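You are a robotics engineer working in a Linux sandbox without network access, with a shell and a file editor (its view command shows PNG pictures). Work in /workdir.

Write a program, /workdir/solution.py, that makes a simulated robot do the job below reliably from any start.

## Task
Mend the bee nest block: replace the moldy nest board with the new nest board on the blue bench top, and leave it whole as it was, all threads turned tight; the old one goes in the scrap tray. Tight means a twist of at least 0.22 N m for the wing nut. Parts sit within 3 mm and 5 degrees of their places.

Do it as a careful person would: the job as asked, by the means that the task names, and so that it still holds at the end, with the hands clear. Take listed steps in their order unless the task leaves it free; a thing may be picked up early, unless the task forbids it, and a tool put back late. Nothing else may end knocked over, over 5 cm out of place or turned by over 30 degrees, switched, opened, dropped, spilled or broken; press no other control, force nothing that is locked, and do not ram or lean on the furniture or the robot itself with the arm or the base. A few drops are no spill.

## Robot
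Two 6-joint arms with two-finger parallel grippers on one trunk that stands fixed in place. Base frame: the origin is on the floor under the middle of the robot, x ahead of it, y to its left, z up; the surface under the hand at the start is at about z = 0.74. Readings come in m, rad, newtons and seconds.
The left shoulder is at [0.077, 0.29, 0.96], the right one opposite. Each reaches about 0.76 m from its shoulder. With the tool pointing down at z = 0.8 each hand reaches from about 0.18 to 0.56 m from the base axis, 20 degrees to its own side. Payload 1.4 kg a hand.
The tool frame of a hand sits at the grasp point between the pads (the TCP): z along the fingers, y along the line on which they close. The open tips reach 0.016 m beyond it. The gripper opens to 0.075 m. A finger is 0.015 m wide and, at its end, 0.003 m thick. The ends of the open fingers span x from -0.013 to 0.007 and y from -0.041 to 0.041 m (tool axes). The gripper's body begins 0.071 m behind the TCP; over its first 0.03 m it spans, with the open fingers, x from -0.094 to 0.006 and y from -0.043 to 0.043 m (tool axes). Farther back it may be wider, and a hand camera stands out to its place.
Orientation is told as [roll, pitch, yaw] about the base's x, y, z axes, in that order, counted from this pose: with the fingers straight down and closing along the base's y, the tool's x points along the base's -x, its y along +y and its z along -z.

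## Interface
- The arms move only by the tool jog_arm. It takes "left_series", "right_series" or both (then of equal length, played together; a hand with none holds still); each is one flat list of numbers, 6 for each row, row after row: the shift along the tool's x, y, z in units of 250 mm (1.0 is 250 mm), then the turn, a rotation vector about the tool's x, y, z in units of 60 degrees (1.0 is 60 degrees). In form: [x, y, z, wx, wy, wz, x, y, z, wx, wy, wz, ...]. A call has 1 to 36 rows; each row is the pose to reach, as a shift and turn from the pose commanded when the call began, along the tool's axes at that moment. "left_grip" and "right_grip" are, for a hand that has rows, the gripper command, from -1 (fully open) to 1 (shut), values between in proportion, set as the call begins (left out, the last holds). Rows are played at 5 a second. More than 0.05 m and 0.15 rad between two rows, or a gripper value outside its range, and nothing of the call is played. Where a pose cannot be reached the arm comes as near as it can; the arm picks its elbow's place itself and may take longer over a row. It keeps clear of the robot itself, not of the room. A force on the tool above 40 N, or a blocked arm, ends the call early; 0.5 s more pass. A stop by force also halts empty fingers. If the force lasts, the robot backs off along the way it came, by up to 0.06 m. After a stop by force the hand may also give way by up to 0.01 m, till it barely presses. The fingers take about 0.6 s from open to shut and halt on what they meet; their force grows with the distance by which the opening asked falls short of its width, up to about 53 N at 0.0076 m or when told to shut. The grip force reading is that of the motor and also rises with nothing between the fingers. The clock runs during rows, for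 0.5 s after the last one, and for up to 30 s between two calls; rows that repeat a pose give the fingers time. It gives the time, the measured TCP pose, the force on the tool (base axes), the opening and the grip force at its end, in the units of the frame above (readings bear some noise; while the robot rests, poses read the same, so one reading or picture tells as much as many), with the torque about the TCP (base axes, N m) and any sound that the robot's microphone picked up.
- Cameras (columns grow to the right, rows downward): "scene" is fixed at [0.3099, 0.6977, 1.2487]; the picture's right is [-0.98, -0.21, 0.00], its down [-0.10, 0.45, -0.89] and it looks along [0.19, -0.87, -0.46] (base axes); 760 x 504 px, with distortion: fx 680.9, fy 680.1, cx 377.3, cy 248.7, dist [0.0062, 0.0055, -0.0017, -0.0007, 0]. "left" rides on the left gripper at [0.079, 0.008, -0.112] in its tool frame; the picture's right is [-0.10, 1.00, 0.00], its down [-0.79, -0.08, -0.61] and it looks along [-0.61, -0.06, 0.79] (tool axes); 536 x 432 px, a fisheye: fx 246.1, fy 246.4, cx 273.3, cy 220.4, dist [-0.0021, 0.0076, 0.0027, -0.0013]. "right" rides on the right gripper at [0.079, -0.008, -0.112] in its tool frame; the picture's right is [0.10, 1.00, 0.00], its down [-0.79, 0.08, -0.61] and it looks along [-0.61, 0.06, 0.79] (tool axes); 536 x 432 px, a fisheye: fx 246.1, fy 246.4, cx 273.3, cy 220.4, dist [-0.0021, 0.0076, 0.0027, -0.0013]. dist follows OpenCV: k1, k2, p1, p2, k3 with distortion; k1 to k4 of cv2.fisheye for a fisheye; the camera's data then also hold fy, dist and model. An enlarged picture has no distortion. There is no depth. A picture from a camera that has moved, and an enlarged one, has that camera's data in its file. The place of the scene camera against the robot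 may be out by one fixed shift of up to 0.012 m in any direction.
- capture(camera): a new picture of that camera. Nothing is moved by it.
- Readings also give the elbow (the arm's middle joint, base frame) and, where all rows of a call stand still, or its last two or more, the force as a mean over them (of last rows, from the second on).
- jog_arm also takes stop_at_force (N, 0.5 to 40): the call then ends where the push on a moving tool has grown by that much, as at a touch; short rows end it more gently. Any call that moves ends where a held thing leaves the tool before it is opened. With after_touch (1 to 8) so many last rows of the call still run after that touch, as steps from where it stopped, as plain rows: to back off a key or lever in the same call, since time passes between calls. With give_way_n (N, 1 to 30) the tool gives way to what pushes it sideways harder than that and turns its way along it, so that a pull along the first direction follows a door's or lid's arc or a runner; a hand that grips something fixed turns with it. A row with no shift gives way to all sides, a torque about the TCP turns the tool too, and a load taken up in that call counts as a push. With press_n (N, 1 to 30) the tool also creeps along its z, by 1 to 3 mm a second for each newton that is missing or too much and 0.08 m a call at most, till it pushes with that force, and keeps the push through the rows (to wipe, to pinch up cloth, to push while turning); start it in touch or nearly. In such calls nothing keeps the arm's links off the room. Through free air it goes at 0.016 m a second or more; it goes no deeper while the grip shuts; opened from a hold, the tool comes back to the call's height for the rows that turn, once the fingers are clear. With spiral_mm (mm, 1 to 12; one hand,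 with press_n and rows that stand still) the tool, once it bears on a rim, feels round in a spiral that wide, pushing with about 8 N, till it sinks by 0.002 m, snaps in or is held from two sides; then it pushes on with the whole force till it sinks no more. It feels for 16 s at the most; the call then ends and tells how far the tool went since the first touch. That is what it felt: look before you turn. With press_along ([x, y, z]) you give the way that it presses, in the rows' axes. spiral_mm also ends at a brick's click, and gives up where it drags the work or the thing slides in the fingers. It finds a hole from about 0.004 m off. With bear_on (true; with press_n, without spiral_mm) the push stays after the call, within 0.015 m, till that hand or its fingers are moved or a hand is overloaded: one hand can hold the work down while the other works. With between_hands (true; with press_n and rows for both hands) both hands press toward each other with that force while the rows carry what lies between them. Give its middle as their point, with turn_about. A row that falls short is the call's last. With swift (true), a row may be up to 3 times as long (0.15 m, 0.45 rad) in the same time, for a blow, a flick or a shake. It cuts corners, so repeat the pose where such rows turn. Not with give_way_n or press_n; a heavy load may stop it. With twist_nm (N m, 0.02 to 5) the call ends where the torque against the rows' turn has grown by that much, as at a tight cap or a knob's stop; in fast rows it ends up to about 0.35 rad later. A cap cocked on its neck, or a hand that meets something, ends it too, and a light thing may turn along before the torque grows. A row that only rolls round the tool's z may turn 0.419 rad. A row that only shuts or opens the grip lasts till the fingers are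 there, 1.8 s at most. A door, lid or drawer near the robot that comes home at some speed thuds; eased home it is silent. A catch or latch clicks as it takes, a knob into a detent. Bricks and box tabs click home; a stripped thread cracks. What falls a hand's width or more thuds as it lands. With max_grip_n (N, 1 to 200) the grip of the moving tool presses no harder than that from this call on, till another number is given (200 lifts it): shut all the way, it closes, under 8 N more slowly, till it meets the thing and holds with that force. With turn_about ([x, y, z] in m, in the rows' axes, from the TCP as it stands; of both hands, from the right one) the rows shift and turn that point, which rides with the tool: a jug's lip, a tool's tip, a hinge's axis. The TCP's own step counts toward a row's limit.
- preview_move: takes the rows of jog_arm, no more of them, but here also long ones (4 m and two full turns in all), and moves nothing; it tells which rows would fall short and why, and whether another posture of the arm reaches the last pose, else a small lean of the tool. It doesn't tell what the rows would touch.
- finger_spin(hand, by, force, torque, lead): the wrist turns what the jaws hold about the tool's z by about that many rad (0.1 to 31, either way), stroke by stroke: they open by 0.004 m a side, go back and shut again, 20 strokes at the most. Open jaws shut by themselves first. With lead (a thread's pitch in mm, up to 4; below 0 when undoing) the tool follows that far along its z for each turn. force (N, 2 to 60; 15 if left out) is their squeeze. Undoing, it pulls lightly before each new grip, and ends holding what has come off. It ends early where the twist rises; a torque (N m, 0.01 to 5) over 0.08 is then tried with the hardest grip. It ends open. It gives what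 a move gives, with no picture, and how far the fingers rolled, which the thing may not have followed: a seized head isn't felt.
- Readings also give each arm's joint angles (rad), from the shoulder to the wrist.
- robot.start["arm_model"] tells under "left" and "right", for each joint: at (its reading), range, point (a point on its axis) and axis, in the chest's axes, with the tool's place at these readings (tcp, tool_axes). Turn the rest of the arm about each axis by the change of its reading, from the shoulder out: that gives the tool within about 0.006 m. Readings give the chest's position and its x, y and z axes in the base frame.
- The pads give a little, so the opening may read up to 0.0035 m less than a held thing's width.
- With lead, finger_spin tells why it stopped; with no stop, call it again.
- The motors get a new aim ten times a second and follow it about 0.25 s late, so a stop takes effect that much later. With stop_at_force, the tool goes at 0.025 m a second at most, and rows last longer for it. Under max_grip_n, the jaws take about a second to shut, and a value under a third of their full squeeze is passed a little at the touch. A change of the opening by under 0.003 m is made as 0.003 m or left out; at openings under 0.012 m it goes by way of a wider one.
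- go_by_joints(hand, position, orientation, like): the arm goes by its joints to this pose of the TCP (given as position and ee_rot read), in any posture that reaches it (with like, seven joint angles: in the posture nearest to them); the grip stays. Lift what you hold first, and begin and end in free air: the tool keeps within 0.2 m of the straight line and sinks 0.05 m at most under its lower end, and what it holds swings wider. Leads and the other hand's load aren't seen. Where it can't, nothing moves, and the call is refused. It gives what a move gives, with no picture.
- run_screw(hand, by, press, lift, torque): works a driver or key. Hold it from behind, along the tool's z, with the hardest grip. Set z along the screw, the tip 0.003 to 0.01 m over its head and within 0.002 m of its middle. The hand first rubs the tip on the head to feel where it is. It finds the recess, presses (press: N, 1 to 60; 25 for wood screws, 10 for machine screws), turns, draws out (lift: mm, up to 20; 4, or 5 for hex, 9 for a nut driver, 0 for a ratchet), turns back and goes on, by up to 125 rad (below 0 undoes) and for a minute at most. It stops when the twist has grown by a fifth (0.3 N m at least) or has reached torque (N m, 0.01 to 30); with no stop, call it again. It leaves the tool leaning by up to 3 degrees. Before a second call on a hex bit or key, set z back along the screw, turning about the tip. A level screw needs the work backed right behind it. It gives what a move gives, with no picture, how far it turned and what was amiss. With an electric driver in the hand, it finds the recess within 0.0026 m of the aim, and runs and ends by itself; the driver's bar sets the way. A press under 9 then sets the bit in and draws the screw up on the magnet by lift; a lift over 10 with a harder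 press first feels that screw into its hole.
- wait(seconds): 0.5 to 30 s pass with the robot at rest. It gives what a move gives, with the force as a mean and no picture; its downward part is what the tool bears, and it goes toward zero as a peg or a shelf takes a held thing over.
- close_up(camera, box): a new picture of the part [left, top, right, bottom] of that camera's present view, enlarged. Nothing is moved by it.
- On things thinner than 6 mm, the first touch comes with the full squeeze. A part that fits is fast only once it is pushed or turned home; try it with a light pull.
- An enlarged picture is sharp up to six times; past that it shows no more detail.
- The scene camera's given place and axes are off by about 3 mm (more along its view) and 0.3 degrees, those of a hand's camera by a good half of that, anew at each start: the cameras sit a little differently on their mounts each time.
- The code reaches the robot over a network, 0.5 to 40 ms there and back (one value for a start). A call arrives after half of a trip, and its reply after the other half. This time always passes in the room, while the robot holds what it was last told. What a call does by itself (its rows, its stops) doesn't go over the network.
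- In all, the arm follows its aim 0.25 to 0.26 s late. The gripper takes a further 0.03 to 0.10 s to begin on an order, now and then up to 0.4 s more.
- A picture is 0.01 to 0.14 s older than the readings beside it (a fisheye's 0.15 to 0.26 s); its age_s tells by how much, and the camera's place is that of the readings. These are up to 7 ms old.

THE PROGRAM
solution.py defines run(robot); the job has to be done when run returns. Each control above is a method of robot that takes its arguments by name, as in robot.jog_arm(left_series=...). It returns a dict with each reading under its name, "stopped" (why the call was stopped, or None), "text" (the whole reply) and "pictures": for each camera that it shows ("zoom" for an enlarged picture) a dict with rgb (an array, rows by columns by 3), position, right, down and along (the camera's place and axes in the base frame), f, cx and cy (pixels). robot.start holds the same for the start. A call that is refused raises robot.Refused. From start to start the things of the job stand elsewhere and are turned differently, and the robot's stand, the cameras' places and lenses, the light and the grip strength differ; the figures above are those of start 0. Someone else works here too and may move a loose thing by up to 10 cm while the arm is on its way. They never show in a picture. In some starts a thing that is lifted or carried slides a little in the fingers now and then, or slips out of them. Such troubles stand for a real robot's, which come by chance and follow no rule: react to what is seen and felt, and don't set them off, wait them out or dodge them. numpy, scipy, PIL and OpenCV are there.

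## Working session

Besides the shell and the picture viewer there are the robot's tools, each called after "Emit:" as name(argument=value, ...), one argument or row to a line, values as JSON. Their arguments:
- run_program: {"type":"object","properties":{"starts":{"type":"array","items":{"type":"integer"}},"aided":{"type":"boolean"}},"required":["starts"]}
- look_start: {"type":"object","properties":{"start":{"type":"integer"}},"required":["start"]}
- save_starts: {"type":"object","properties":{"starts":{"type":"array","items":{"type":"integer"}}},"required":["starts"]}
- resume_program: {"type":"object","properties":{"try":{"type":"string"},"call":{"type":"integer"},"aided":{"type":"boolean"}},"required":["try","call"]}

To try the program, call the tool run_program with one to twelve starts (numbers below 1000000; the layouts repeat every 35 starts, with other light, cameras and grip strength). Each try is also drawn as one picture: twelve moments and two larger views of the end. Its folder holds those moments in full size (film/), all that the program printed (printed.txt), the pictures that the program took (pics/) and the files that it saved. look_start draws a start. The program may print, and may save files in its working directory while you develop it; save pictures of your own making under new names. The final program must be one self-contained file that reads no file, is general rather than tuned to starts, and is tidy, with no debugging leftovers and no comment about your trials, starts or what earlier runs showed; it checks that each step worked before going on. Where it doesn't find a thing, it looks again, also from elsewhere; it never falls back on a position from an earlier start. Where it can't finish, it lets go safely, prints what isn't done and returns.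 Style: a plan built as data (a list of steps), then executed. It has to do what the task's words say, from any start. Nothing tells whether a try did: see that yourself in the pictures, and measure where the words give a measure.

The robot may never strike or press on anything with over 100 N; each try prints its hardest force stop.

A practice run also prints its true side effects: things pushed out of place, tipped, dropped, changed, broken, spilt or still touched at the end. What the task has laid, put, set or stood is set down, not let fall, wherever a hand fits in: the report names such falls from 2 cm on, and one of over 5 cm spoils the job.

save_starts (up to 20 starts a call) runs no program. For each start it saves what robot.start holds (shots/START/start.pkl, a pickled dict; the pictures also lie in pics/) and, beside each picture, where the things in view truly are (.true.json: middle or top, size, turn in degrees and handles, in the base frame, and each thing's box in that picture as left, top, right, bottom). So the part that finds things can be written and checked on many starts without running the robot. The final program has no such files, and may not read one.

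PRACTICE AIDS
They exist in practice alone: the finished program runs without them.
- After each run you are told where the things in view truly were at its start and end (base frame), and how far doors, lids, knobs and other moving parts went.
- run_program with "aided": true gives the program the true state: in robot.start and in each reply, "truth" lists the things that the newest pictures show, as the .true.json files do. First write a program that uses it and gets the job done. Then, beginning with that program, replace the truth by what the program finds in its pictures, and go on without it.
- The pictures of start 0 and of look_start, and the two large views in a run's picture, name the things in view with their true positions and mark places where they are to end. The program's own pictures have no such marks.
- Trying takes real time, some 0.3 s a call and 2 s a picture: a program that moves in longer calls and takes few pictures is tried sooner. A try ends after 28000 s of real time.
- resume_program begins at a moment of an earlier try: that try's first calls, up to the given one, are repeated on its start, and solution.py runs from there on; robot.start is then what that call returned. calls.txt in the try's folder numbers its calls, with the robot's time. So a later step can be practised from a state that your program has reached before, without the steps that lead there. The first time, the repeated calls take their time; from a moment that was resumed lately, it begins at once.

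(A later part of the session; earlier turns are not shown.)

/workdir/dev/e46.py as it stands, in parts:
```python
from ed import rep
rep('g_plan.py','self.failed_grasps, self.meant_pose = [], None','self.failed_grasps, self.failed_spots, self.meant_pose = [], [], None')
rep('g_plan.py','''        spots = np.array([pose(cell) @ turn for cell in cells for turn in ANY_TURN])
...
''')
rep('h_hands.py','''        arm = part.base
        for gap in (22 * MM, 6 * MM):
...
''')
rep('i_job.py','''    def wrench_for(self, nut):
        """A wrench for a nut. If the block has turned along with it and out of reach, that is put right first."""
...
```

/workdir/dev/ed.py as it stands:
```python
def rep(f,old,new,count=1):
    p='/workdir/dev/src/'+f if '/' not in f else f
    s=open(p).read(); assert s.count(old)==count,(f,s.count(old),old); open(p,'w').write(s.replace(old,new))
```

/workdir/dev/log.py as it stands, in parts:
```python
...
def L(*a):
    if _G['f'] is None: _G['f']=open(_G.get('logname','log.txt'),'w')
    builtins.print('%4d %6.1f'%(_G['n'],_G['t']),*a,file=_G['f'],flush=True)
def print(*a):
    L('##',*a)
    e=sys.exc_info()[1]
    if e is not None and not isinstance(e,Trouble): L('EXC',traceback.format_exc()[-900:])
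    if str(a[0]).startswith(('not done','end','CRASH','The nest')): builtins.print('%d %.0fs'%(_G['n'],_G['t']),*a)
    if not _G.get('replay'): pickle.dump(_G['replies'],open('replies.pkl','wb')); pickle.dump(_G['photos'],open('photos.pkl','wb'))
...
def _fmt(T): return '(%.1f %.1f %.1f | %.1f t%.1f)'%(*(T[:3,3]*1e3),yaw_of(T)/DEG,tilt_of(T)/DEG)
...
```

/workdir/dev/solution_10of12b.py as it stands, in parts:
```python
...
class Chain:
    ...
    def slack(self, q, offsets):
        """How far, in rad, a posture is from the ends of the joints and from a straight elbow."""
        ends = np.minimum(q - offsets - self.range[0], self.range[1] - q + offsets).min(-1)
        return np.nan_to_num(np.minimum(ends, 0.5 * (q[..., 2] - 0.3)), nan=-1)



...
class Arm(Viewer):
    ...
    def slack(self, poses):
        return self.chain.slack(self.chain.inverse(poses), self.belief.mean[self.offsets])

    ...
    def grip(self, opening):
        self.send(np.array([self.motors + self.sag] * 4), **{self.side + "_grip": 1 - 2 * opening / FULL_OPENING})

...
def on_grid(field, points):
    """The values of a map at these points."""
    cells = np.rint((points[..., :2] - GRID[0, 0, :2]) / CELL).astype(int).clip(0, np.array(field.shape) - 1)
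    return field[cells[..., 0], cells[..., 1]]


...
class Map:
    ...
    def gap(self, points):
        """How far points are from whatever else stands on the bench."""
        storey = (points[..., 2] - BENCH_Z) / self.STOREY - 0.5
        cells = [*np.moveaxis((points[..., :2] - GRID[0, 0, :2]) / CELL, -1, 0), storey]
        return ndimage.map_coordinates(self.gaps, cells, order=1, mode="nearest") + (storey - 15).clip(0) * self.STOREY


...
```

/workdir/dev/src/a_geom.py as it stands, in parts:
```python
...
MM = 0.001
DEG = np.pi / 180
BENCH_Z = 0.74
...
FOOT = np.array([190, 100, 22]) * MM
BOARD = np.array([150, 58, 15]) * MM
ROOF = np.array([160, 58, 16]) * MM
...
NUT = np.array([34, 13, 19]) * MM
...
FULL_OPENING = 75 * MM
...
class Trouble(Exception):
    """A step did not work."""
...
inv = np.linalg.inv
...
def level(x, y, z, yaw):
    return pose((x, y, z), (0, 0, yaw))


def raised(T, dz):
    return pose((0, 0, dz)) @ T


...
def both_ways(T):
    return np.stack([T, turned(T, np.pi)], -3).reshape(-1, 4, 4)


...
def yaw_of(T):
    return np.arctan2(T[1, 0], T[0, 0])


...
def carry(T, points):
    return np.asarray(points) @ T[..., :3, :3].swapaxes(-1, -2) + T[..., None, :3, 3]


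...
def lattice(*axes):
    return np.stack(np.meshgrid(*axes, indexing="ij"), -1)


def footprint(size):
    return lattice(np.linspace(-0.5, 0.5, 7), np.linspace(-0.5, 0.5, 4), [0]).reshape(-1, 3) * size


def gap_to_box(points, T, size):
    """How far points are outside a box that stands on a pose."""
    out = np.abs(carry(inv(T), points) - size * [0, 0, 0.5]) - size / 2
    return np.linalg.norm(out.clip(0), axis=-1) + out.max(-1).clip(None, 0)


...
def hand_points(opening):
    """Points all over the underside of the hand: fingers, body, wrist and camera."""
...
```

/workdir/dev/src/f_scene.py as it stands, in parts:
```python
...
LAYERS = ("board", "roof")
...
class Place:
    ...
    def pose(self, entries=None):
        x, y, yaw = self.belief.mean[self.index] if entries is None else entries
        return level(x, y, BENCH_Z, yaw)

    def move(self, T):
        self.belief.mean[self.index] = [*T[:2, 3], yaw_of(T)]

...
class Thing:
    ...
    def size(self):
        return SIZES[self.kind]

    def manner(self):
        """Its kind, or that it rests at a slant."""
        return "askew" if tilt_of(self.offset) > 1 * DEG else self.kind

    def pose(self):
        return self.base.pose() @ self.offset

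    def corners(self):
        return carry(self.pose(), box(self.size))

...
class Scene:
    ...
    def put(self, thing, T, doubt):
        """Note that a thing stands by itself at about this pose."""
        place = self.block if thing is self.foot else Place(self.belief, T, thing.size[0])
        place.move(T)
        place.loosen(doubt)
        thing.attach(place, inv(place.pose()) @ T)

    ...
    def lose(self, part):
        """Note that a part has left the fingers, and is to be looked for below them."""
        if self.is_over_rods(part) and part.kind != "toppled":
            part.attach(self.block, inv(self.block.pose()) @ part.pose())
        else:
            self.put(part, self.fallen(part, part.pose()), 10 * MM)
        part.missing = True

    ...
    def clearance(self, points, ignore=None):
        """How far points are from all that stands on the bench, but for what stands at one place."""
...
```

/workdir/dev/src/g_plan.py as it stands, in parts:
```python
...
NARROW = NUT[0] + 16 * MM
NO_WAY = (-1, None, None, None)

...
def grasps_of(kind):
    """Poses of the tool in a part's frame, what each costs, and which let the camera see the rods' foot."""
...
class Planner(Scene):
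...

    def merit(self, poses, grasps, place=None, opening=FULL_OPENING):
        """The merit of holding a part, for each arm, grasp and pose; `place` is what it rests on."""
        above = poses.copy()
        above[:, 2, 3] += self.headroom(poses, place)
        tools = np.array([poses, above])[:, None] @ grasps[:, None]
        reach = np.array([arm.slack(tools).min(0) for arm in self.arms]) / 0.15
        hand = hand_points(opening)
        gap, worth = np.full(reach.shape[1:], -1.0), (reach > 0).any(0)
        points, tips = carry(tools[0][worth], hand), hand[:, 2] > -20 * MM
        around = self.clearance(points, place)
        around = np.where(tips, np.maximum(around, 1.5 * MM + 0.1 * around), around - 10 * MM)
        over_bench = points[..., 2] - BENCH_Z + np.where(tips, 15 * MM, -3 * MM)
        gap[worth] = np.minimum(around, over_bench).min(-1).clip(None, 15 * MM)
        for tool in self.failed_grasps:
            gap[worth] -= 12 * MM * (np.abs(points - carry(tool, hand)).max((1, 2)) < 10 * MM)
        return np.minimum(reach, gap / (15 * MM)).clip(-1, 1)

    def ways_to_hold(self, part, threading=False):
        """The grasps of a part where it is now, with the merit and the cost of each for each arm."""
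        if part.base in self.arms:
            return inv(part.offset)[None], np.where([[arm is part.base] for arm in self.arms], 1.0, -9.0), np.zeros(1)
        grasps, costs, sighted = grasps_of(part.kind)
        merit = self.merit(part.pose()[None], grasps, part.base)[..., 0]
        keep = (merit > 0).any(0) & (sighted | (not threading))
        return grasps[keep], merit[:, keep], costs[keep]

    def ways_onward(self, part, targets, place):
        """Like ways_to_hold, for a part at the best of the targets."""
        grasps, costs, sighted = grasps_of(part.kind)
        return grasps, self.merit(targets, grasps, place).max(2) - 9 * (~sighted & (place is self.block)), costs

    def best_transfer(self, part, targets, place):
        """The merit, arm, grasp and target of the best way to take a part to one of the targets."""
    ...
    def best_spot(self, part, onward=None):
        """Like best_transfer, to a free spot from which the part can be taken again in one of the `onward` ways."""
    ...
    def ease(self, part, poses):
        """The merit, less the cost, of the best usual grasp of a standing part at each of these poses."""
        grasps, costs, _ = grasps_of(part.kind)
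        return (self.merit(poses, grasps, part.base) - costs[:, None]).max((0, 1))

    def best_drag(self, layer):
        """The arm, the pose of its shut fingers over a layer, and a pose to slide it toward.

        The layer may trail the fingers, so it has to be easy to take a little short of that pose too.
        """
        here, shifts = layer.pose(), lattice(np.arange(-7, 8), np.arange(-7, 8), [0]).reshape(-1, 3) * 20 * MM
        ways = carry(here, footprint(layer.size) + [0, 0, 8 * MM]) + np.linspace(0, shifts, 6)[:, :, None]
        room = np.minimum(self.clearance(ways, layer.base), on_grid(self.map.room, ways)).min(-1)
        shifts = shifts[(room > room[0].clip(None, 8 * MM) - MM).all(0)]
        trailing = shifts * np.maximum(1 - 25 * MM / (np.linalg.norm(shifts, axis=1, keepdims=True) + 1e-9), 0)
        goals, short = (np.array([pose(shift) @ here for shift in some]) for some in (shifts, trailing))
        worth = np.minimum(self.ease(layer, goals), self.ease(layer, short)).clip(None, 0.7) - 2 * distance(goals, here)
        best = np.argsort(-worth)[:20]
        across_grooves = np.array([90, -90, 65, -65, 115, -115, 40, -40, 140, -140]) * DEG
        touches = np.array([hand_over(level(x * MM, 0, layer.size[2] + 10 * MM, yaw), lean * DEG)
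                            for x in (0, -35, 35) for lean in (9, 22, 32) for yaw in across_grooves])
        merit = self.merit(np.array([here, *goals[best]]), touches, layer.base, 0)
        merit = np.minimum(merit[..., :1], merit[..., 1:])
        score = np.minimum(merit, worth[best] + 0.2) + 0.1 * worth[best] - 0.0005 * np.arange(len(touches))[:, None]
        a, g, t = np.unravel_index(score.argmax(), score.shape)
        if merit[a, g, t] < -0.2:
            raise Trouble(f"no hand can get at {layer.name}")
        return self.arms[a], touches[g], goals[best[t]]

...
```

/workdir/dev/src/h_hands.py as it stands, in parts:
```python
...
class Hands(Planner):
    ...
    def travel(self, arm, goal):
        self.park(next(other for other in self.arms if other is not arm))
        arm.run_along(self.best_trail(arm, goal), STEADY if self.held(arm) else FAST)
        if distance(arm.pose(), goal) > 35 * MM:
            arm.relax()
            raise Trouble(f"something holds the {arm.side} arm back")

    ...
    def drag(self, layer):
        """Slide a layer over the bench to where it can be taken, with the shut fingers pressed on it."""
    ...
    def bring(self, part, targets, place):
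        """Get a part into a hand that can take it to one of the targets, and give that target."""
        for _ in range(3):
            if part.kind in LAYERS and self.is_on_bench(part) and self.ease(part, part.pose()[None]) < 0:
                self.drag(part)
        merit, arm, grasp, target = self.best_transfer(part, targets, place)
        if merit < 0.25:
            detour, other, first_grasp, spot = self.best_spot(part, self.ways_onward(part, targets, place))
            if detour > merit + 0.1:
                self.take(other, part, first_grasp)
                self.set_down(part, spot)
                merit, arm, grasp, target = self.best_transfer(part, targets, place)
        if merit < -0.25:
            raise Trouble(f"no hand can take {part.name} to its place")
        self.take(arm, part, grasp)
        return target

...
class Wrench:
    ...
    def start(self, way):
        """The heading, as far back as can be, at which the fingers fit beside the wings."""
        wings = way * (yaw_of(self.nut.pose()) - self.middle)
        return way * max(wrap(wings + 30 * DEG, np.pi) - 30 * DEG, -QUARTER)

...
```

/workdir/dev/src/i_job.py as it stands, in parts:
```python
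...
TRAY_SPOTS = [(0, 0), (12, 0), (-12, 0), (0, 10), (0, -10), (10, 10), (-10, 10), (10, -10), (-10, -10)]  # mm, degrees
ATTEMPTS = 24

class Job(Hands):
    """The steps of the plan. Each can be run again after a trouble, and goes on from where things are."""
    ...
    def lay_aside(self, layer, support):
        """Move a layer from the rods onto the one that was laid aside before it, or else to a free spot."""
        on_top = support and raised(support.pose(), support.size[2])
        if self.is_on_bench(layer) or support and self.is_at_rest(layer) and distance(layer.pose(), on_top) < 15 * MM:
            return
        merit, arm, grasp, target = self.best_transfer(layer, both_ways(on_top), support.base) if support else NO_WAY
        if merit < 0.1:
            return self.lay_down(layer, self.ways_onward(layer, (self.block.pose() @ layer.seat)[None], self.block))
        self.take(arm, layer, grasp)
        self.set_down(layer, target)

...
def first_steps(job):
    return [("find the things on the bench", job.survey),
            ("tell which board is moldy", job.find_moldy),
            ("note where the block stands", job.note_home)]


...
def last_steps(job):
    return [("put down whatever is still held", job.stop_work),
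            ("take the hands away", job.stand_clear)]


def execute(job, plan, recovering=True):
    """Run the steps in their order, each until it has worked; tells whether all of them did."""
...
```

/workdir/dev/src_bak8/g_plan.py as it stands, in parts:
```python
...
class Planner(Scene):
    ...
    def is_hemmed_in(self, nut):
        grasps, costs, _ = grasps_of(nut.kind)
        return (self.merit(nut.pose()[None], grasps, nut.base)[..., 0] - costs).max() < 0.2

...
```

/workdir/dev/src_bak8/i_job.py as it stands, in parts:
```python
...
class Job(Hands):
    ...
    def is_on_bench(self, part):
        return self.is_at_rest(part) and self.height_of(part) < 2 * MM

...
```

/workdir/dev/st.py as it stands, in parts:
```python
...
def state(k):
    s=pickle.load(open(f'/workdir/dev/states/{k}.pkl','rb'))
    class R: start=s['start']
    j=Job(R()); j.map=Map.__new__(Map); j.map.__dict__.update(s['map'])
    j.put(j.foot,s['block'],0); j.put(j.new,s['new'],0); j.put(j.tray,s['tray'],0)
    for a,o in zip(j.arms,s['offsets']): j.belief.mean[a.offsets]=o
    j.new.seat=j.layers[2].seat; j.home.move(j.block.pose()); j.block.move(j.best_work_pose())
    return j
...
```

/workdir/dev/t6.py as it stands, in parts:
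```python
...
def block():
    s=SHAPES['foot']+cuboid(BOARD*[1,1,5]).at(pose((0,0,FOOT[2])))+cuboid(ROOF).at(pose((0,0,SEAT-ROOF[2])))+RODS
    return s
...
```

View /workdir/dev/v.png

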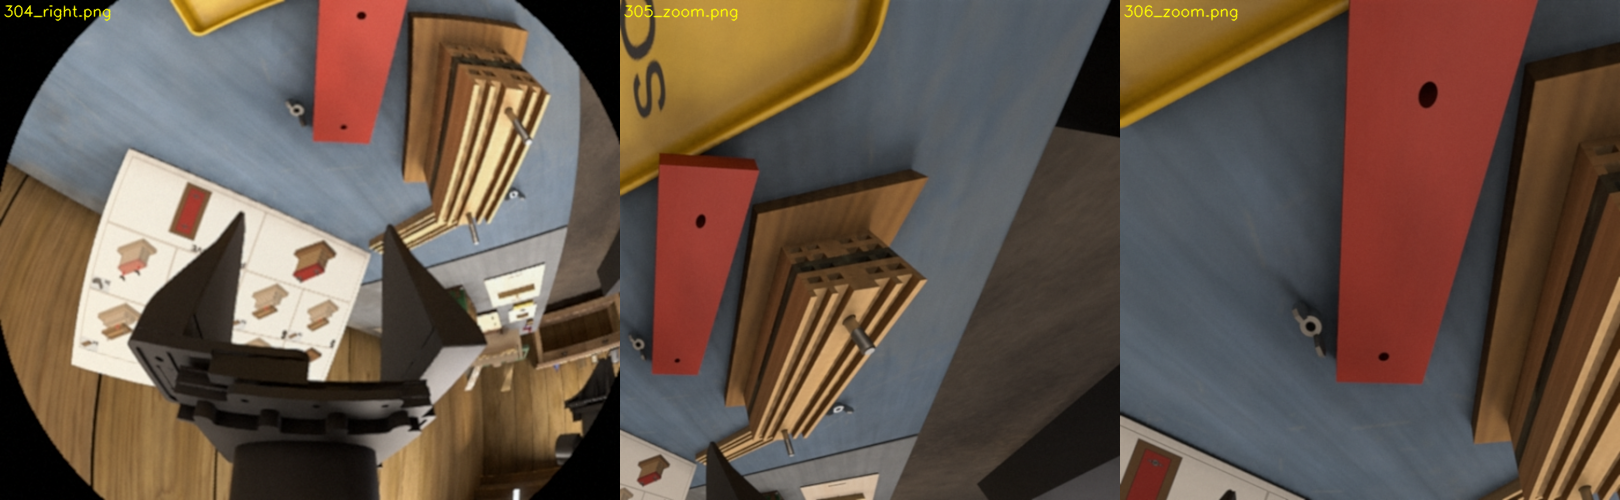

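```bash
cd /workdir/dev; cat > q1.py <<'E'
from st import *
j=state(22)
print(j.block.pose()[:3,3],yaw_of(j.block.pose())/DEG, j.tray.pose()[:3,3],yaw_of(j.tray.pose())/DEG, FOOT,ROOF,BOARD)
j.block.move(level(.405,-.080,0,62*DEG)); j.tray.base.move(level(.419,-.304,0,yaw_of(j.tray.pose())))
roof=j.layers[-1]
j.put(j.nuts[0],level(.358,.092,BENCH_Z,0),0); j.put(j.nuts[1],level(.540,-.160,BENCH_Z,80*DEG),0)
j.put(roof,level(.4727,-.169,.7511,50.1*DEG)@pose(turn=(0,7.6*DEG,0)),0)
print(roof.corners()*1000)
g,c,s=grasps_of('roof')
m=j.merit(roof.pose()[None],g,roof.base)[...,0]
print(m.reshape(2,2,4,4))
tools=roof.pose()@g; hand=hand_points(FULL_OPENING)
print(np.array([a.slack(tools) for a in j.arms]).reshape(2,2,4,4)[1])
P=carry(tools,hand)
for th in j.things:
    if isinstance(th.base,Place) and th is not roof: print(th.name,(gap_to_box(P,th.pose(),th.size).min(1)*1000).round().reshape(2,16)[:,[0,1,4,5,6,7,9,13]])
print('map',(j.map.gap(P).min(1)*1000).round())
try: print(j.best_drag(roof))
except Trouble as e: print(e)
E
python3 q1.py; grep -n "def hand_points" -A22 src/*.py | cut -d- -f3-; grep -n "def hand_shape" -A22 src/*.py | cut -d- -f3-
```

```text
[ 0.41 -0.07  0.74] 60.72775777447449 [ 0.43 -0.31  0.74] 160.641899545932 [0.19 0.1  0.02] [0.16 0.06 0.02] [0.15 0.06 0.01]
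[[ 444.08 -248.44  761.68]
 [ 445.44 -246.81  777.54]
 [ 399.59 -211.23  761.68]
 [ 400.94 -209.61  777.54]
 [ 545.81 -126.77  740.52]
 [ 547.17 -125.14  756.38]
 [ 501.32  -89.56  740.52]
 [ 502.67  -87.94  756.38]]
[[[[-1.   -1.   -1.   -1.  ]
   [-1.   -1.   -1.   -1.  ]
   [-1.   -1.   -1.   -1.  ]
   [-1.   -1.   -1.   -1.  ]]

  [[-1.   -1.   -1.   -1.  ]
   [-1.   -1.   -1.   -1.  ]
   [-1.   -1.   -1.   -1.  ]
   [-1.   -1.   -1.   -1.  ]]]


 [[[ 0.05 -0.15 -0.36 -0.52]
   [-0.09 -0.29 -0.5  -0.15]
   [-0.22 -0.43 -0.28 -0.13]
   [-0.36 -0.55 -0.08 -0.13]]

  [[-1.   -1.   -1.   -1.  ]
   [-1.   -1.   -1.   -1.  ]
   [-1.   -1.   -1.   -1.  ]
   [-1.   -1.   -1.   -1.  ]]]]
[[[ 0.33  0.4   0.45  0.5 ]
  [ 0.47  0.52  0.56  0.6 ]
  [ 0.58  0.62  0.66  0.69]
  [ 0.68  0.71  0.74  0.77]]

 [[-0.52 -0.54 -0.56 -0.57]
  [-0.57 -0.59 -0.6  -0.61]
  [-0.62 -0.63 -0.65 -0.66]
  [-0.67 -0.68 -1.   -1.  ]]]
the block [[11.  8. 11.  8.  5.  2.  8.  8.]
 [11. 14. 11. 14. 15. 16. 14. 13.]]
nest board 1 [[26. 23. 26. 23. 20. 20. 22. 21.]
 [23. 26. 24. 27. 30. 32. 28. 29.]]
nest board 2 [[21. 19. 20. 17. 15. 16. 16. 15.]
 [15. 18. 19. 21. 23. 25. 24. 26.]]
nest board 3 [[17. 15. 15. 13. 12. 15. 11.  9.]
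 [14. 14. 15. 18. 20. 21. 20. 21.]]
nest board 4 [[14. 13. 12. 11.  8. 10. 10.  6.]
 [12.  8.  9. 10. 13. 16. 15. 19.]]
nest board 5 [[11.  8.  9.  6.  3.  8.  4.  2.]
 [ 5.  9.  8. 10. 10. 10. 12. 14.]]
wing nut 1 [[190. 194. 196. 201. 208. 213. 209. 218.]
 [220. 212. 214. 206. 200. 195. 201. 196.]]
wing nut 2 [[13. 25. 17. 28. 42. 50. 32. 36.]
 [26. 13. 24. 12.  5. -1. 10.  8.]]
the new nest board [[139. 149. 150. 161. 171. 180. 173. 186.]
 [178. 170. 163. 155. 147. 141. 139. 124.]]
the scrap tray [[62. 49. 61. 48. 35. 24. 46. 44.]
 [47. 56. 53. 63. 74. 83. 69. 73.]]
map [115. 128. 141. 152. 132. 146. 160. 171. 146. 159. 171. 181. 157. 170. 182. 183. 129. 116. 104.  95. 117. 104.  93.  84. 107.  95.  84.  74. 100.  88.  77.  67.]
(<lib.Arm object at 0x7f7a4b87f110>, array([[-0.65, -0.64,  0.41, -0.04],
       [-0.55,  0.77,  0.34, -0.  ],
       [-0.53,  0.  , -0.85,  0.04],
       [ 0.  ,  0.  ,  0.  ,  1.  ]]), array([[ 0.64, -0.77,  0.08,  0.57],
       [ 0.76,  0.64,  0.1 , -0.13],
       [-0.13,  0.  ,  0.99,  0.75],
       [ 0.  ,  0.  ,  0.  ,  1.  ]]))
src/a_geom.py:272:def hand_points(opening):
    """Points all over the underside of the hand: fingers, body, wrist and camera."""
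    tip, root = lattice([7, 1, -5], [0, 3], [16]), lattice([9, -35, -80], [0, 26], [-60])
    one = np.linspace(tip, root, 5).reshape(-1, 3) + [0, opening / 2 / MM, 0]
    body = lattice(np.linspace(-94, 8, 5), np.linspace(-50, 50, 5), [-62]).reshape(-1, 3)
    wrist = lattice([-100, -45, 10], [-50, 0, 50], [-130, -220]).reshape(-1, 3)
    camera = 30 * unit(lattice([-1, 0, 1], [-1, 0, 1], [0.1, 1.2]).reshape(-1, 3)) + [85, 0, -118]
    return np.vstack([one, one * [1, -1, 1], body, wrist, camera]) * MM
src/a_geom.py:267:def hand_shape(opening):
    body = corners(np.array([-94, -50, -200]) * MM, np.array([8, 50, -58]) * MM)
    return solid(finger(-1, opening)) + solid(finger(1, opening)) + solid(body)


def hand_points(opening):
    """Points all over the underside of the hand: fingers, body, wrist and camera."""
    tip, root = lattice([7, 1, -5], [0, 3], [16]), lattice([9, -35, -80], [0, 26], [-60])
    one = np.linspace(tip, root, 5).reshape(-1, 3) + [0, opening / 2 / MM, 0]
    body = lattice(np.linspace(-94, 8, 5), np.linspace(-50, 50, 5), [-62]).reshape(-1, 3)
    wrist = lattice([-100, -45, 10], [-50, 0, 50], [-130, -220]).reshape(-1, 3)
    camera = 30 * unit(lattice([-1, 0, 1], [-1, 0, 1], [0.1, 1.2]).reshape(-1, 3)) + [85, 0, -118]
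    return np.vstack([one, one * [1, -1, 1], body, wrist, camera]) * MM
```

```bash
cd /workdir/dev; cp -r src src_bak13a; cat > e47.py <<'E'
from ed import rep
rep('g_plan.py','''    def merit(self, poses, grasps, place=None, opening=FULL_OPENING):''','''    def merit(self, poses, grasps, place=None, opening=FULL_OPENING, berth=BERTHS[0]):''')
rep('g_plan.py','''around - 10 * MM)
        over_bench''','''around - berth)
        over_bench''')
rep('g_plan.py','''NO_WAY = (-1''','''BERTHS = (10 * MM, 3 * MM)  # round the hand: as a rule, and where a part cannot be had otherwise
NO_WAY = (-1''')
rep('g_plan.py','''        merit = self.merit(part.pose()[None], grasps, part.base)[..., 0]
        keep =''','''        for berth in BERTHS:
            merit = self.merit(part.pose()[None], grasps, part.base, berth=berth)[..., 0]
            if (merit - costs).max() > 0.1:
                break
        keep =''')
rep('g_plan.py','''    def best_drag(self, layer):''','''    def is_hemmed_in(self, part):
        """Whether a loose layer lies or leans where it cannot be taken."""
        if part.kind not in LAYERS or part.base is self.block or part.base in self.arms:
            return False
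        if self.is_on_bench(part):
            return self.ease(part, part.pose()[None]) < 0
        _, merit, costs = self.ways_to_hold(part)
        return part.manner() == "askew" and (merit - costs).max(initial=0) < 0.05

    def best_drag(self, layer):''')
rep('g_plan.py','''        here, shifts = layer.pose(), lattice(np.arange(-7, 8), np.arange(-7, 8), [0]).reshape(-1, 3) * 20 * MM
''','''        here = level(*layer.pose()[:2, 3], BENCH_Z, yaw_of(layer.pose()))
        shifts = lattice(np.arange(-7, 8), np.arange(-7, 8), [0]).reshape(-1, 3) * 20 * MM
''')
rep('g_plan.py','''        shifts = shifts[(room > room[0].clip(None, 8 * MM) - MM).all(0)]
''','''        shifts = shifts[(room > room[0].clip(None, 8 * MM) - MM).all(0) & (room[-1] > min(room[-1].max(), 0) - MM)]
''')
rep('g_plan.py','''self.merit(np.array([here, *goals[best]]), touches''','''self.merit(np.array([layer.pose(), *goals[best]]), touches''')
rep('h_hands.py','''            if part.kind in LAYERS and self.is_on_bench(part) and self.ease(part, part.pose()[None]) < 0:
''','''            if self.is_hemmed_in(part):
''')
rep('i_job.py','''            return
        merit, arm, grasp, target = self.best_transfer(layer, both_ways(on_top)''','''            return
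        if self.is_hemmed_in(layer):
            return self.drag(layer)
        merit, arm, grasp, target = self.best_transfer(layer, both_ways(on_top)''')
E
python3 e47.py; cat >> q1.py <<'E'
print(j.is_hemmed_in(roof)); r=j.best_spot(roof,j.ways_onward(roof,(j.block.pose()@roof.seat)[None],j.block)); print(r[0],r[1].side,r[3][:3,3])
E
python3 q1.py | tail -14; grep -n "def footprint" -A6 src/a_geom.py; cat log.py | head -70; ls x*.py; cat mk.py
```

```text
the new nest board [[139. 149. 150. 161. 171. 180. 173. 186.]
 [178. 170. 163. 155. 147. 141. 139. 124.]]
the scrap tray [[62. 49. 61. 48. 35. 24. 46. 44.]
 [47. 56. 53. 63. 74. 83. 69. 73.]]
map [115. 128. 141. 152. 132. 146. 160. 171. 146. 159. 171. 181. 157. 170. 182. 183. 129. 116. 104.  95. 117. 104.  93.  84. 107.  95.  84.  74. 100.  88.  77.  67.]
(<lib.Arm object at 0x7f96222fb110>, array([[-0.76,  0.64,  0.12, -0.04],
       [ 0.63,  0.77, -0.1 ,  0.  ],
       [-0.16,  0.  , -0.99,  0.04],
       [ 0.  ,  0.  ,  0.  ,  1.  ]]), array([[ 0.64, -0.77,  0.  ,  0.55],
       [ 0.77,  0.64,  0.  , -0.17],
       [ 0.  ,  0.  ,  1.  ,  0.74],
       [ 0.  ,  0.  ,  0.  ,  1.  ]]))
False
0.21455839330555798 right [0.3  0.04 0.74]
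128:def footprint(size):
129-    return lattice(np.linspace(-0.5, 0.5, 7), np.linspace(-0.5, 0.5, 4), [0]).reshape(-1, 3) * size
130-
131-
132-def gap_to_box(points, T, size):
133-    """How far points are outside a box that stands on a pose."""
134-    out = np.abs(carry(inv(T), points) - size * [0, 0, 0.5]) - size / 2
# ---- development logging (never part of the final program)
import sys, pickle, time, traceback, builtins
np.set_printoptions(precision=1,suppress=True,linewidth=220)
_G={'photos':[],'t':0.0,'n':0,'replies':[],'f':None,'truth':{},'t0':time.time(),'job':None}
def L(*a):
    if _G['f'] is None: _G['f']=open(_G.get('logname','log.txt'),'w')
    builtins.print('%4d %6.1f'%(_G['n'],_G['t']),*a,file=_G['f'],flush=True)
def print(*a):
    L('##',*a)
    e=sys.exc_info()[1]
    if e is not None and not isinstance(e,Trouble): L('EXC',traceback.format_exc()[-900:])
    if str(a[0]).startswith(('not done','end','CRASH','The nest')): builtins.print('%d %.0fs'%(_G['n'],_G['t']),*a)
    if not _G.get('replay'): pickle.dump(_G['replies'],open('replies.pkl','wb')); pickle.dump(_G['photos'],open('photos.pkl','wb'))
class _Rec:
    def __init__(s,r): s.r=r; s.Refused=r.Refused; s.start=r.start; _G['replies'].append(('start',{},r.start))
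    def __getattr__(s,name):
        def call(**k):
            try: rep=getattr(s.r,name)(**k)
            except s.r.Refused as e:
                _G['replies'].append((name,k,str(e))); L('REFUSED',name,e); raise
            _G['n']+=1; _G['t']=rep.get('t',_G['t'])
            slim={a:b for a,b in rep.items() if a!='pictures'}
            slim['pictures']={c:{**{a:b for a,b in p.items() if a!='rgb'},'sum':int(np.asarray(p['rgb'],np.int64).sum())} for c,p in rep.get('pictures',{}).items()}
            _G['replies'].append((name,k,slim))
            if rep.get('truth'): _G['truth']=rep['truth']
            if rep.get('stopped'): L('STOP',rep['stopped'][:150])
            for l in rep.get('text','').split('\n'):
                if any(w in l for w in('sound','hear','thud','click','crack')): L('SOUND',l[:150])
            return rep
        return call
def _fmt(T): return '(%.1f %.1f %.1f | %.1f t%.1f)'%(*(T[:3,3]*1e3),yaw_of(T)/DEG,tilt_of(T)/DEG)
def _true(thing):
    key={'foot':'foot','board':'nest board','roof':'roof','nut':'wing nut','toppled':'wing nut','tray':'scrap tray'}[thing.kind]
    if thing.base is None: return ''
    c=carry(thing.pose(),[[0,0,(ROD_TOP if thing.kind=='foot' else thing.size[2])/2]])[0]
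    T=[t for t in _G['truth'] if key in t['name'] and 'centre' in t]
    if not T: return ''
    t=min(T,key=lambda t:np.linalg.norm(t['centre']-c))
    return 'TRUE d%s yaw %.0f tilt %s'%((t['centre']-c)*1e3,wrap((t['yaw']+(0 if thing.kind=='nut' else 90))*DEG-yaw_of(thing.pose()),np.pi)/DEG,t['tilt'])
def _wrap(cls,name,after=None,before=None):
    f=getattr(cls,name)
    def g(s,*a,**k):
        x=before(s,*a,**k) if before else None
        r=f(s,*a,**k)
        if after: after(s,r,x,*a,**k)
        return r
    setattr(cls,name,g)
_fs=fit_shape
def fit_shape(picture,shape,guess,spread):
    r=_fs(picture,shape,guess,spread); _G.setdefault('fits',[]).append((r,picture,shape,guess)); return r
def _fit_after(s,r,x,arm,thing,T,spread,*a,**k):
    F=[f for f in _G['fits'] if f[0]]; b=max(F,key=lambda f:f[0].quality,default=None)
    L('   fit',thing.name+'~'*(thing.kind=='toppled'),arm.name[0],*(('q %.2f'%b[0].quality,'d',as_six(inv(b[3])@b[0].pose)*1e3,'sd',np.sqrt(np.diag(b[0].covariance))*1e3) if b else ['none']),'' if r else 'FAILED')
    if 'hook' in _G: _G['hook'](s,arm,thing,T,spread,b,r)
_wrap(Scene,'fit',_fit_after,lambda s,*a,**k:_G.__setitem__('fits',[]))
_wrap(Scene,'learn',lambda s,r,x,arm,thing,fit:L('   learn',_fmt(thing.pose()),_true(thing),'' if r else 'REJECTED'))
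_wrap(Scene,'gauge_held',lambda s,r,x,p,*a:L('  held',p.name,'moved',as_six(inv(x)@p.offset)*1e3,'w %.1f'%(p.base.opening*1e3),_fmt(p.pose()),_true(p)),lambda s,p,*a:p.offset)
_wrap(Scene,'gauge_nut',lambda s,r,x,arm,n,**k:L('  nut rise %.2f'%((n.offset[2,3]-SEAT)*1e3),'yaw %.0f'%(yaw_of(n.pose())/DEG),_true(n)))
_wrap(Scene,'shades',lambda s,r,x,arm:L('shades',np.round(r*100)))
_wrap(Arm,'find_fingers',lambda s,r,x:L('fingers',s.side,r,s.belief.mean[s.mount]*1e3))
_wrap(Arm,'line',lambda s,r,x,goal,*a,**k:L('    line',s.side[0],'go',x,'err',twist(goal,s.pose())*1e3),lambda s,goal,*a,**k:twist(s.pose(),goal)[:3]*1e3)
_wrap(Arm,'dip',lambda s,r,x,d:L('    dip %.1f went'%(d*1e3),twist(x,s.pose())*1e3),lambda s,d:s.pose())
_wrap(Arm,'grip',lambda s,r,x,o:L('    grip %.0f -> %.1f'%(o*1e3,s.opening*1e3),'F',_G['replies'][-1][2].get(s.side+'_gripper_force'),'moved',twist(x,s.pose())*1e3),lambda s,o:s.pose())
_wrap(Hands,'travel',lambda s,r,x,arm,goal:L('  travel',arm.side[0],_fmt(arm.pose()),'err',twist(goal,arm.pose())*1e3))
def _lu(s,r,x,p,aim):
    arm=p.base; land=inv(s.block.pose())@arm.chain.forward(arm.dipped(r))@p.offset
    L('  line_up calls',_G['n']-x,'drop %.1f'%(r*1e3),'aim',aim*1e3,'landing',_fmt(land))
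_wrap(Hands,'line_up',_lu,lambda s,*a:_G['n'])
_wrap(Planner,'best_transfer',lambda s,r,x,p,*a,**k:L(' transfer',p.name,'%.2f'%r[0],*((r[1].side,'grasp',_fmt(r[2]),_fmt(r[3])) if r[1] else ())))
_wrap(Planner,'best_spot',lambda s,r,x,p,*a,**k:L(' spot',p.name,'%.2f'%r[0],r[1].side,'grasp',_fmt(r[2]),_fmt(r[3])))
x1.py
x10.py
x11.py
x12.py
x13.py
x2.py
x3.py
x4.py
x5.py
x6.py
x7.py
x8.py
x9.py
xlib.py
#!/usr/bin/env python3
# mk.py [extra files...] -> solution.py
import glob,sys
s=''.join(open(f).read() for f in sorted(glob.glob('/workdir/dev/src/*.py')))
for f in sys.argv[1:]: s+='\n'+open(f).read()
compile(s,'solution.py','exec'); open('/workdir/solution.py','w').write(s); print(len(s.splitlines()),'lines')
```

```bash
cd /workdir/dev; cat > e48.py <<'E'
from ed import rep
rep('g_plan.py','''        shifts = shifts[(room > room[0].clip(None, 8 * MM) - MM).all(0) & (room[-1] > min(room[-1].max(), 0) - MM)]
''','''        free = (room > room[0].clip(None, 8 * MM) - MM).all(0)
        shifts = shifts[free & (room[-1] > min(room[-1, free].max(), 8 * MM) - MM)]
''')
E
python3 e48.py; python3 q1.py | tail -7; cat x12.py | head -40; cat xlib.py | head -40; sed -n 70,100p log.py
```

```text
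       [-0.16,  0.  , -0.99,  0.04],
       [ 0.  ,  0.  ,  0.  ,  1.  ]]), array([[ 0.64, -0.77,  0.  ,  0.55],
       [ 0.77,  0.64,  0.  , -0.17],
       [ 0.  ,  0.  ,  1.  ,  0.74],
       [ 0.  ,  0.  ,  0.  ,  1.  ]]))
False
0.21455839330555798 right [0.3  0.04 0.74]
# ---- practice only: let the block turn along with a nut, then go on with the tightening
def _spin(job,nut,angle,done):
    if done: return
    w=job.wrench_for(nut); w.come(TIGHTEN); w.engage(TIGHTEN,0); done.append(1)
    h=w.heading(); kept=nut.offset
    for a in np.arange(10,angle+1,10):
        if h-a*DEG>-SWEEP: w.turn(h-a*DEG,0.1,0)
    nut.offset=kept
    w.arm.relax(); job.open_hand(w.arm); job.withdraw(w.arm,35*MM)
_whole=_run
def _run(robot):
    if np.linalg.norm(np.array(robot.start['pictures']['scene']['position'])-[0.1602,0.8177,1.0954])<1e-3: return _whole(robot)
    job=Job(robot)
    if not execute(job,first_steps(job)): return
    a,b=job.nuts
    plan=[('near',job.bring_block_near),('spin 2',_spin,job,b,50,[]),('tighten 1',job.tighten,a),('spin 1',_spin,job,a,70,[]),
          ('tighten 2',job.tighten,b),('tighten 1',job.tighten,a),('return',job.return_block)]
    execute(job,plan); execute(job,last_steps(job))
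import numpy as np, cv2, pickle
from scipy.spatial.transform import Rotation as Rot
np.set_printoptions(precision=4,suppress=True,linewidth=200)
R0=np.diag([-1.,1,-1])
def rv(v): return Rot.from_rotvec(v).as_matrix()
def lg(R): return Rot.from_matrix(R).as_rotvec()
def tool(yaw,lean=0): return rv([0,0,np.radians(yaw)])@rv([0,-np.radians(lean),0])@R0
class X:
    def __init__(s,robot):
        s.r=robot; s.s=dict(robot.start); s.log=[]
    def up(s,r,tag=''):
        s.s.update({k:v for k,v in r.items()}); s.log.append((tag,r)); return r
    def pose(s,h):
        return np.array(s.s[h+'_position']), Rot.from_euler('xyz',s.s[h+'_ee_rot']).as_matrix()@R0
    def show(s,h,tag=''):
        d=s.s; print(tag,'t',d['t'],'p',d[h+'_position'],'rot',np.degrees(d[h+'_ee_rot']).round(1),'F',d[h+'_force'],'T',d[h+'_wrist_torque'],'w',d[h+'_width'],d[h+'_gripper_force'],'q',d[h+'_joint angles'],'stop',d['stopped'])
    def rel(s,h,dp,dr=(0,0,0),step=0.03,astep=0.12,hold=0,**kw):
        p,R=s.pose(h); a=R.T@np.array(dp,float); b=R.T@np.array(dr,float)
        n=int(min(36-hold,max(1,np.ceil(np.linalg.norm(a)/step),np.ceil(np.linalg.norm(b)/astep))))
        rows=[np.r_[a*k/n/0.25,b*k/n/np.radians(60)] for k in list(range(1,n+1))+[n]*hold]
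        if 'grip' in kw: kw[h+'_grip']=kw.pop('grip')
        return s.up(s.r.jog_arm(**{h+'_series':[float(x) for x in np.concatenate(rows)]},**kw))
    def go(s,h,p,R,n=1,**kw):
        for i in range(n):
            p0,R1=s.pose(h); r=s.rel(h,np.array(p)-p0,lg(R@R1.T),**kw); s.show(h,'go')
        return r
    def cap(s,c): return s.up(s.r.capture(camera=c),'cap')
    def zoom(s,c,box): return s.up(s.r.close_up(camera=c,box=[int(b) for b in box]),'zoom')
    def truth(s,name): return [t for t in s.s['truth'] if t['name']==name and 'centre' in t]
    def zscene(s,p,w=60):
        c=s.r.start['pictures']['scene'] if 'scene' in s.r.start.get('pictures',{}) else s.cap('scene')['pictures']['scene']
        d=np.array(p)-c['position']; u=c['cx']+c['f']*d@c['right']/(d@c['along']); v=c['cy']+c['f']*d@c['down']/(d@c['along'])
        return s.zoom('scene',[u-w,v-w*.66,u+w,v+w*.66])
    def save(s): pickle.dump(s.log,open('log.pkl','wb'))
def gv(w): return 1-2*w/0.075
def roll(x,h,ang,dz=0,lead=0,step=0.3,**kw):
    n=int(np.ceil(abs(ang)/step)); rows=[np.zeros(6)]*lead+[np.array([0,0,-dz*k/n/0.25,0,0,-ang*k/n/np.radians(60)]) for k in range(1,n+1)]
    if 'grip' in kw: kw[h+'_grip']=kw.pop('grip')
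    return x.up(x.r.jog_arm(**{h+'_series':[float(v) for v in np.concatenate(rows)]},**kw))
def tr(x):
_wrap(Planner,'best_spot',lambda s,r,x,p,*a,**k:L(' spot',p.name,'%.2f'%r[0],r[1].side,'grasp',_fmt(r[2]),_fmt(r[3])))
_wrap(Planner,'best_pinch',lambda s,r,x,n:L(' pinch',n.name,'%.2f'%r[0],r[1].side,'grasp',_fmt(r[2]),_fmt(n.pose())))
_wrap(Planner,'best_work_pose',lambda s,r,x,*a:L(' work pose',_fmt(s.block.pose()),_fmt(r),'%.2f'%s.work_merit(r)))
_wrap(Wrench,'turn',lambda s,r,x,h,pace,push,**k:L('  turn %.0f -> %.0f'%(x/DEG,s.heading()/DEG),'push',push,'T %.2f'%s.arm.twist,'w %.1f'%(s.arm.opening*1e3),'err',twist(s.tool(s.heading(),s.rise()),s.arm.pose())*1e3,'' if r else 'TWIST'),lambda s,*a,**k:s.heading())
_wrap(Wrench,'comes_free',lambda s,r,x:L('  free?',r,'%.1f'%((s.arm.pose()[2,3]-x)*1e3)),lambda s:s.arm.pose()[2,3])
def _photo(s,r,x,*a,**k):
    j=_G['job']; _G['photos'].append(dict(k=len(_G['replies'])-1,side=s.name,camera=s.camera(),tool=s.pose(),opening=s.opening,whole=not a,things={t.name:(t.kind,t.pose(),t.base is j.block,t.base in j.arms) for t in j.known()}))
_wrap(Arm,'photo',_photo)
_wrap(Scene,'spot',lambda s,r,x,arm,t,v:L(' spot?',t.name,arm.side,r,_fmt(t.pose()) if r else '',_true(t) if r else ''))
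_wrap(Scene,'spot_on_rods',lambda s,r,x,arm,t:L(' on rods?',t.name,r,_fmt(t.pose()),_true(t)))
_wrap(Scene,'lose',lambda s,r,x,t:L(' lose',t.name,_fmt(x),'->',_fmt(t.pose()),'block' if t.base is s.block else ''),lambda s,t:t.pose())
_wrap(Job,'__init__',lambda s,r,x,robot:_G.__setitem__('job',s))
_run=run
def run(robot):
    try: _run(_Rec(robot))
    except Exception:
        print('CRASH',traceback.format_exc()[-700:])
    print('end real %.0f s'%(time.time()-_G['t0']))
```

```bash
cd /workdir/dev; cat >> q1.py <<'E'
layer=roof; self=j; print('NUT',NUT*1e3)
here = level(*layer.pose()[:2, 3], BENCH_Z, yaw_of(layer.pose()))
shifts = lattice(np.arange(-7, 8), np.arange(-7, 8), [0]).reshape(-1, 3) * 20 * MM
ways = carry(here, footprint(layer.size) + [0, 0, 8 * MM]) + np.linspace(0, shifts, 6)[:, :, None]
room = np.minimum(self.clearance(ways, layer.base), on_grid(self.map.room, ways)).min(-1)
free = (room > room[0].clip(None, 8 * MM) - MM).all(0)
print(room[0,0]); print(np.where(free,room[-1]*1e3,-99).reshape(15,15).round().astype(int))
E
python3 q1.py | tail -18
```

```text
0.21455839330555798 right [0.3  0.04 0.74]
NUT [34. 13. 19.]
-0.0024213180562680514
[[-99 -99 -99 -99 -99 -99 -99 -99 -99 -99 -99 -99 -99 -99 -99]
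 [-99 -99 -99 -99 -99 -99 -99 -99 -99 -99 -99 -99 -99 -99 -99]
 [-99 -99 -99 -99 -99 -99 -99 -99 -99 -99 -99 -99 -99 -99 -99]
 [-99 -99 -99 -99 -99 -99 -99 -99 -99 -99 -99 -99 -99 -99 -99]
 [-99 -99 -99 -99 -99 -99 -99 -99 -99 -99 -99 -99 -99 -99 -99]
 [-99 -99 -99 -99 -99 -99 -99 -99 -99 -99 -99 -99 -99 -99 -99]
 [-99 -99 -99 -99 -99 -99 -99 -99 -99 -99 -99 -99 -99 -99 -99]
 [-99 -99 -99 -99 -99 -99 -99  -2   0 -99 -99 -99 -99 -99 -99]
 [-99 -99 -99 -99 -99 -99 -99 -99   0   0 -99 -99 -99 -99 -99]
 [-99 -99 -99 -99 -99 -99 -99 -99 -99   0   0   0 -99 -99 -99]
 [-99 -99 -99 -99 -99 -99 -99 -99 -99 -99  -2   0   0   0 -99]
 [-99 -99 -99 -99 -99 -99  -1  -1  -1 -99 -99 -99   0   0   0]
 [-99 -99 -99 -99 -99 -99 -99  -2 -99 -99 -99 -99 -99   0   0]
 [-99 -99 -99 -99 -99 -99 -99 -99 -99 -99  -1 -99 -99 -99   0]
 [-99 -99 -99 -99 -99 -99 -99 -99 -99 -99 -99 -99 -99 -99 -99]]
```

```bash
cd /workdir/dev; cat > e49.py <<'E'
from ed import rep
rep('g_plan.py','''(room[-1] > min(room[-1, free].max(), 8 * MM) - MM)]''','''(room[-1] >= min(room[-1, free].max(), 0))]''')
E
python3 e49.py; python3 q1.py | sed -n '/Arm object/,+8p' | tail -6
cat > x14.py <<'E'
# ---- practice only: let the new board fall beside the block or on the tray's rim, then lay it aside
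def _drop(job,rng,done,k):
    if done: return
    b=job.new; B=job.block.pose(); Y=job.tray.pose(); c=[]
    for _ in range(60):
        s=rng.choice([-1,1])
        if k%3==0: T=B@level(rng.uniform(-.05,.05),s*rng.uniform(.068,.085),.085,rng.uniform(-8,8)*DEG)
        elif k%3==1: T=Y@level(rng.uniform(-.04,.04),s*(job.tray.size[1]/2+rng.uniform(.01,.05)),.07,(90+rng.uniform(-40,40))*DEG)
        else: T=B@level(s*rng.uniform(.125,.15),rng.uniform(-.05,.05),.08,rng.uniform(-50,50)*DEG)
        P=carry(T,footprint(BOARD)); 
        if k%3==0: T=raised(T,.05)
        if on_grid(job.map.room,T[None,:3,3]).min()>.0 and job.map.gap(P).min()>.02 and job.clearance(carry(T,footprint(BOARD)),b.base).min()>.004: c.append(T)
    if not c: done.append(0); return L('NO DROP')
    try: T=job.bring(b,both_ways(np.array(c[:8])),None)
    except Trouble as e:
        if 'no hand can take' in str(e): done.append(0); return L('NO DROP')
        raise
    arm=b.base; job.travel(arm,T@inv(b.offset)); done.append(1); L('DROP',k%3,_fmt(inv(B)@b.pose()))
    arm.grip(FULL_OPENING); job.lose(b); raise Trouble('dropped')
def _run(robot):
    job=Job(robot); rng=np.random.default_rng(int(robot.start['left_position'][0]*1e5))
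    if not execute(job,first_steps(job)): return
    execute(job,[('near',job.bring_block_near)])
    for k in range(4):
        if not execute(job,[('drop %d'%k,_drop,job,rng,[],k+1),('aside %d'%k,job.lay_aside,job.new,None)]): break
    execute(job,last_steps(job)[1:],False)
E
sed -i 's/^ATTEMPTS = 24/ATTEMPTS = 24/' src/i_job.py; echo 'ATTEMPTS=10' >> x14.py; python3 mk.py log.py x14.py; awk 'length>120' src/*.py
```

```text
       [ 0.  ,  0.  ,  0.  ,  1.  ]]), array([[ 0.64, -0.77,  0.  ,  0.55],
       [ 0.77,  0.64,  0.  , -0.07],
       [ 0.  ,  0.  ,  1.  ,  0.74],
       [ 0.  ,  0.  ,  0.  ,  1.  ]]))
False
0.21455839330555798 right [0.3  0.04 0.74]
2358 lines
```

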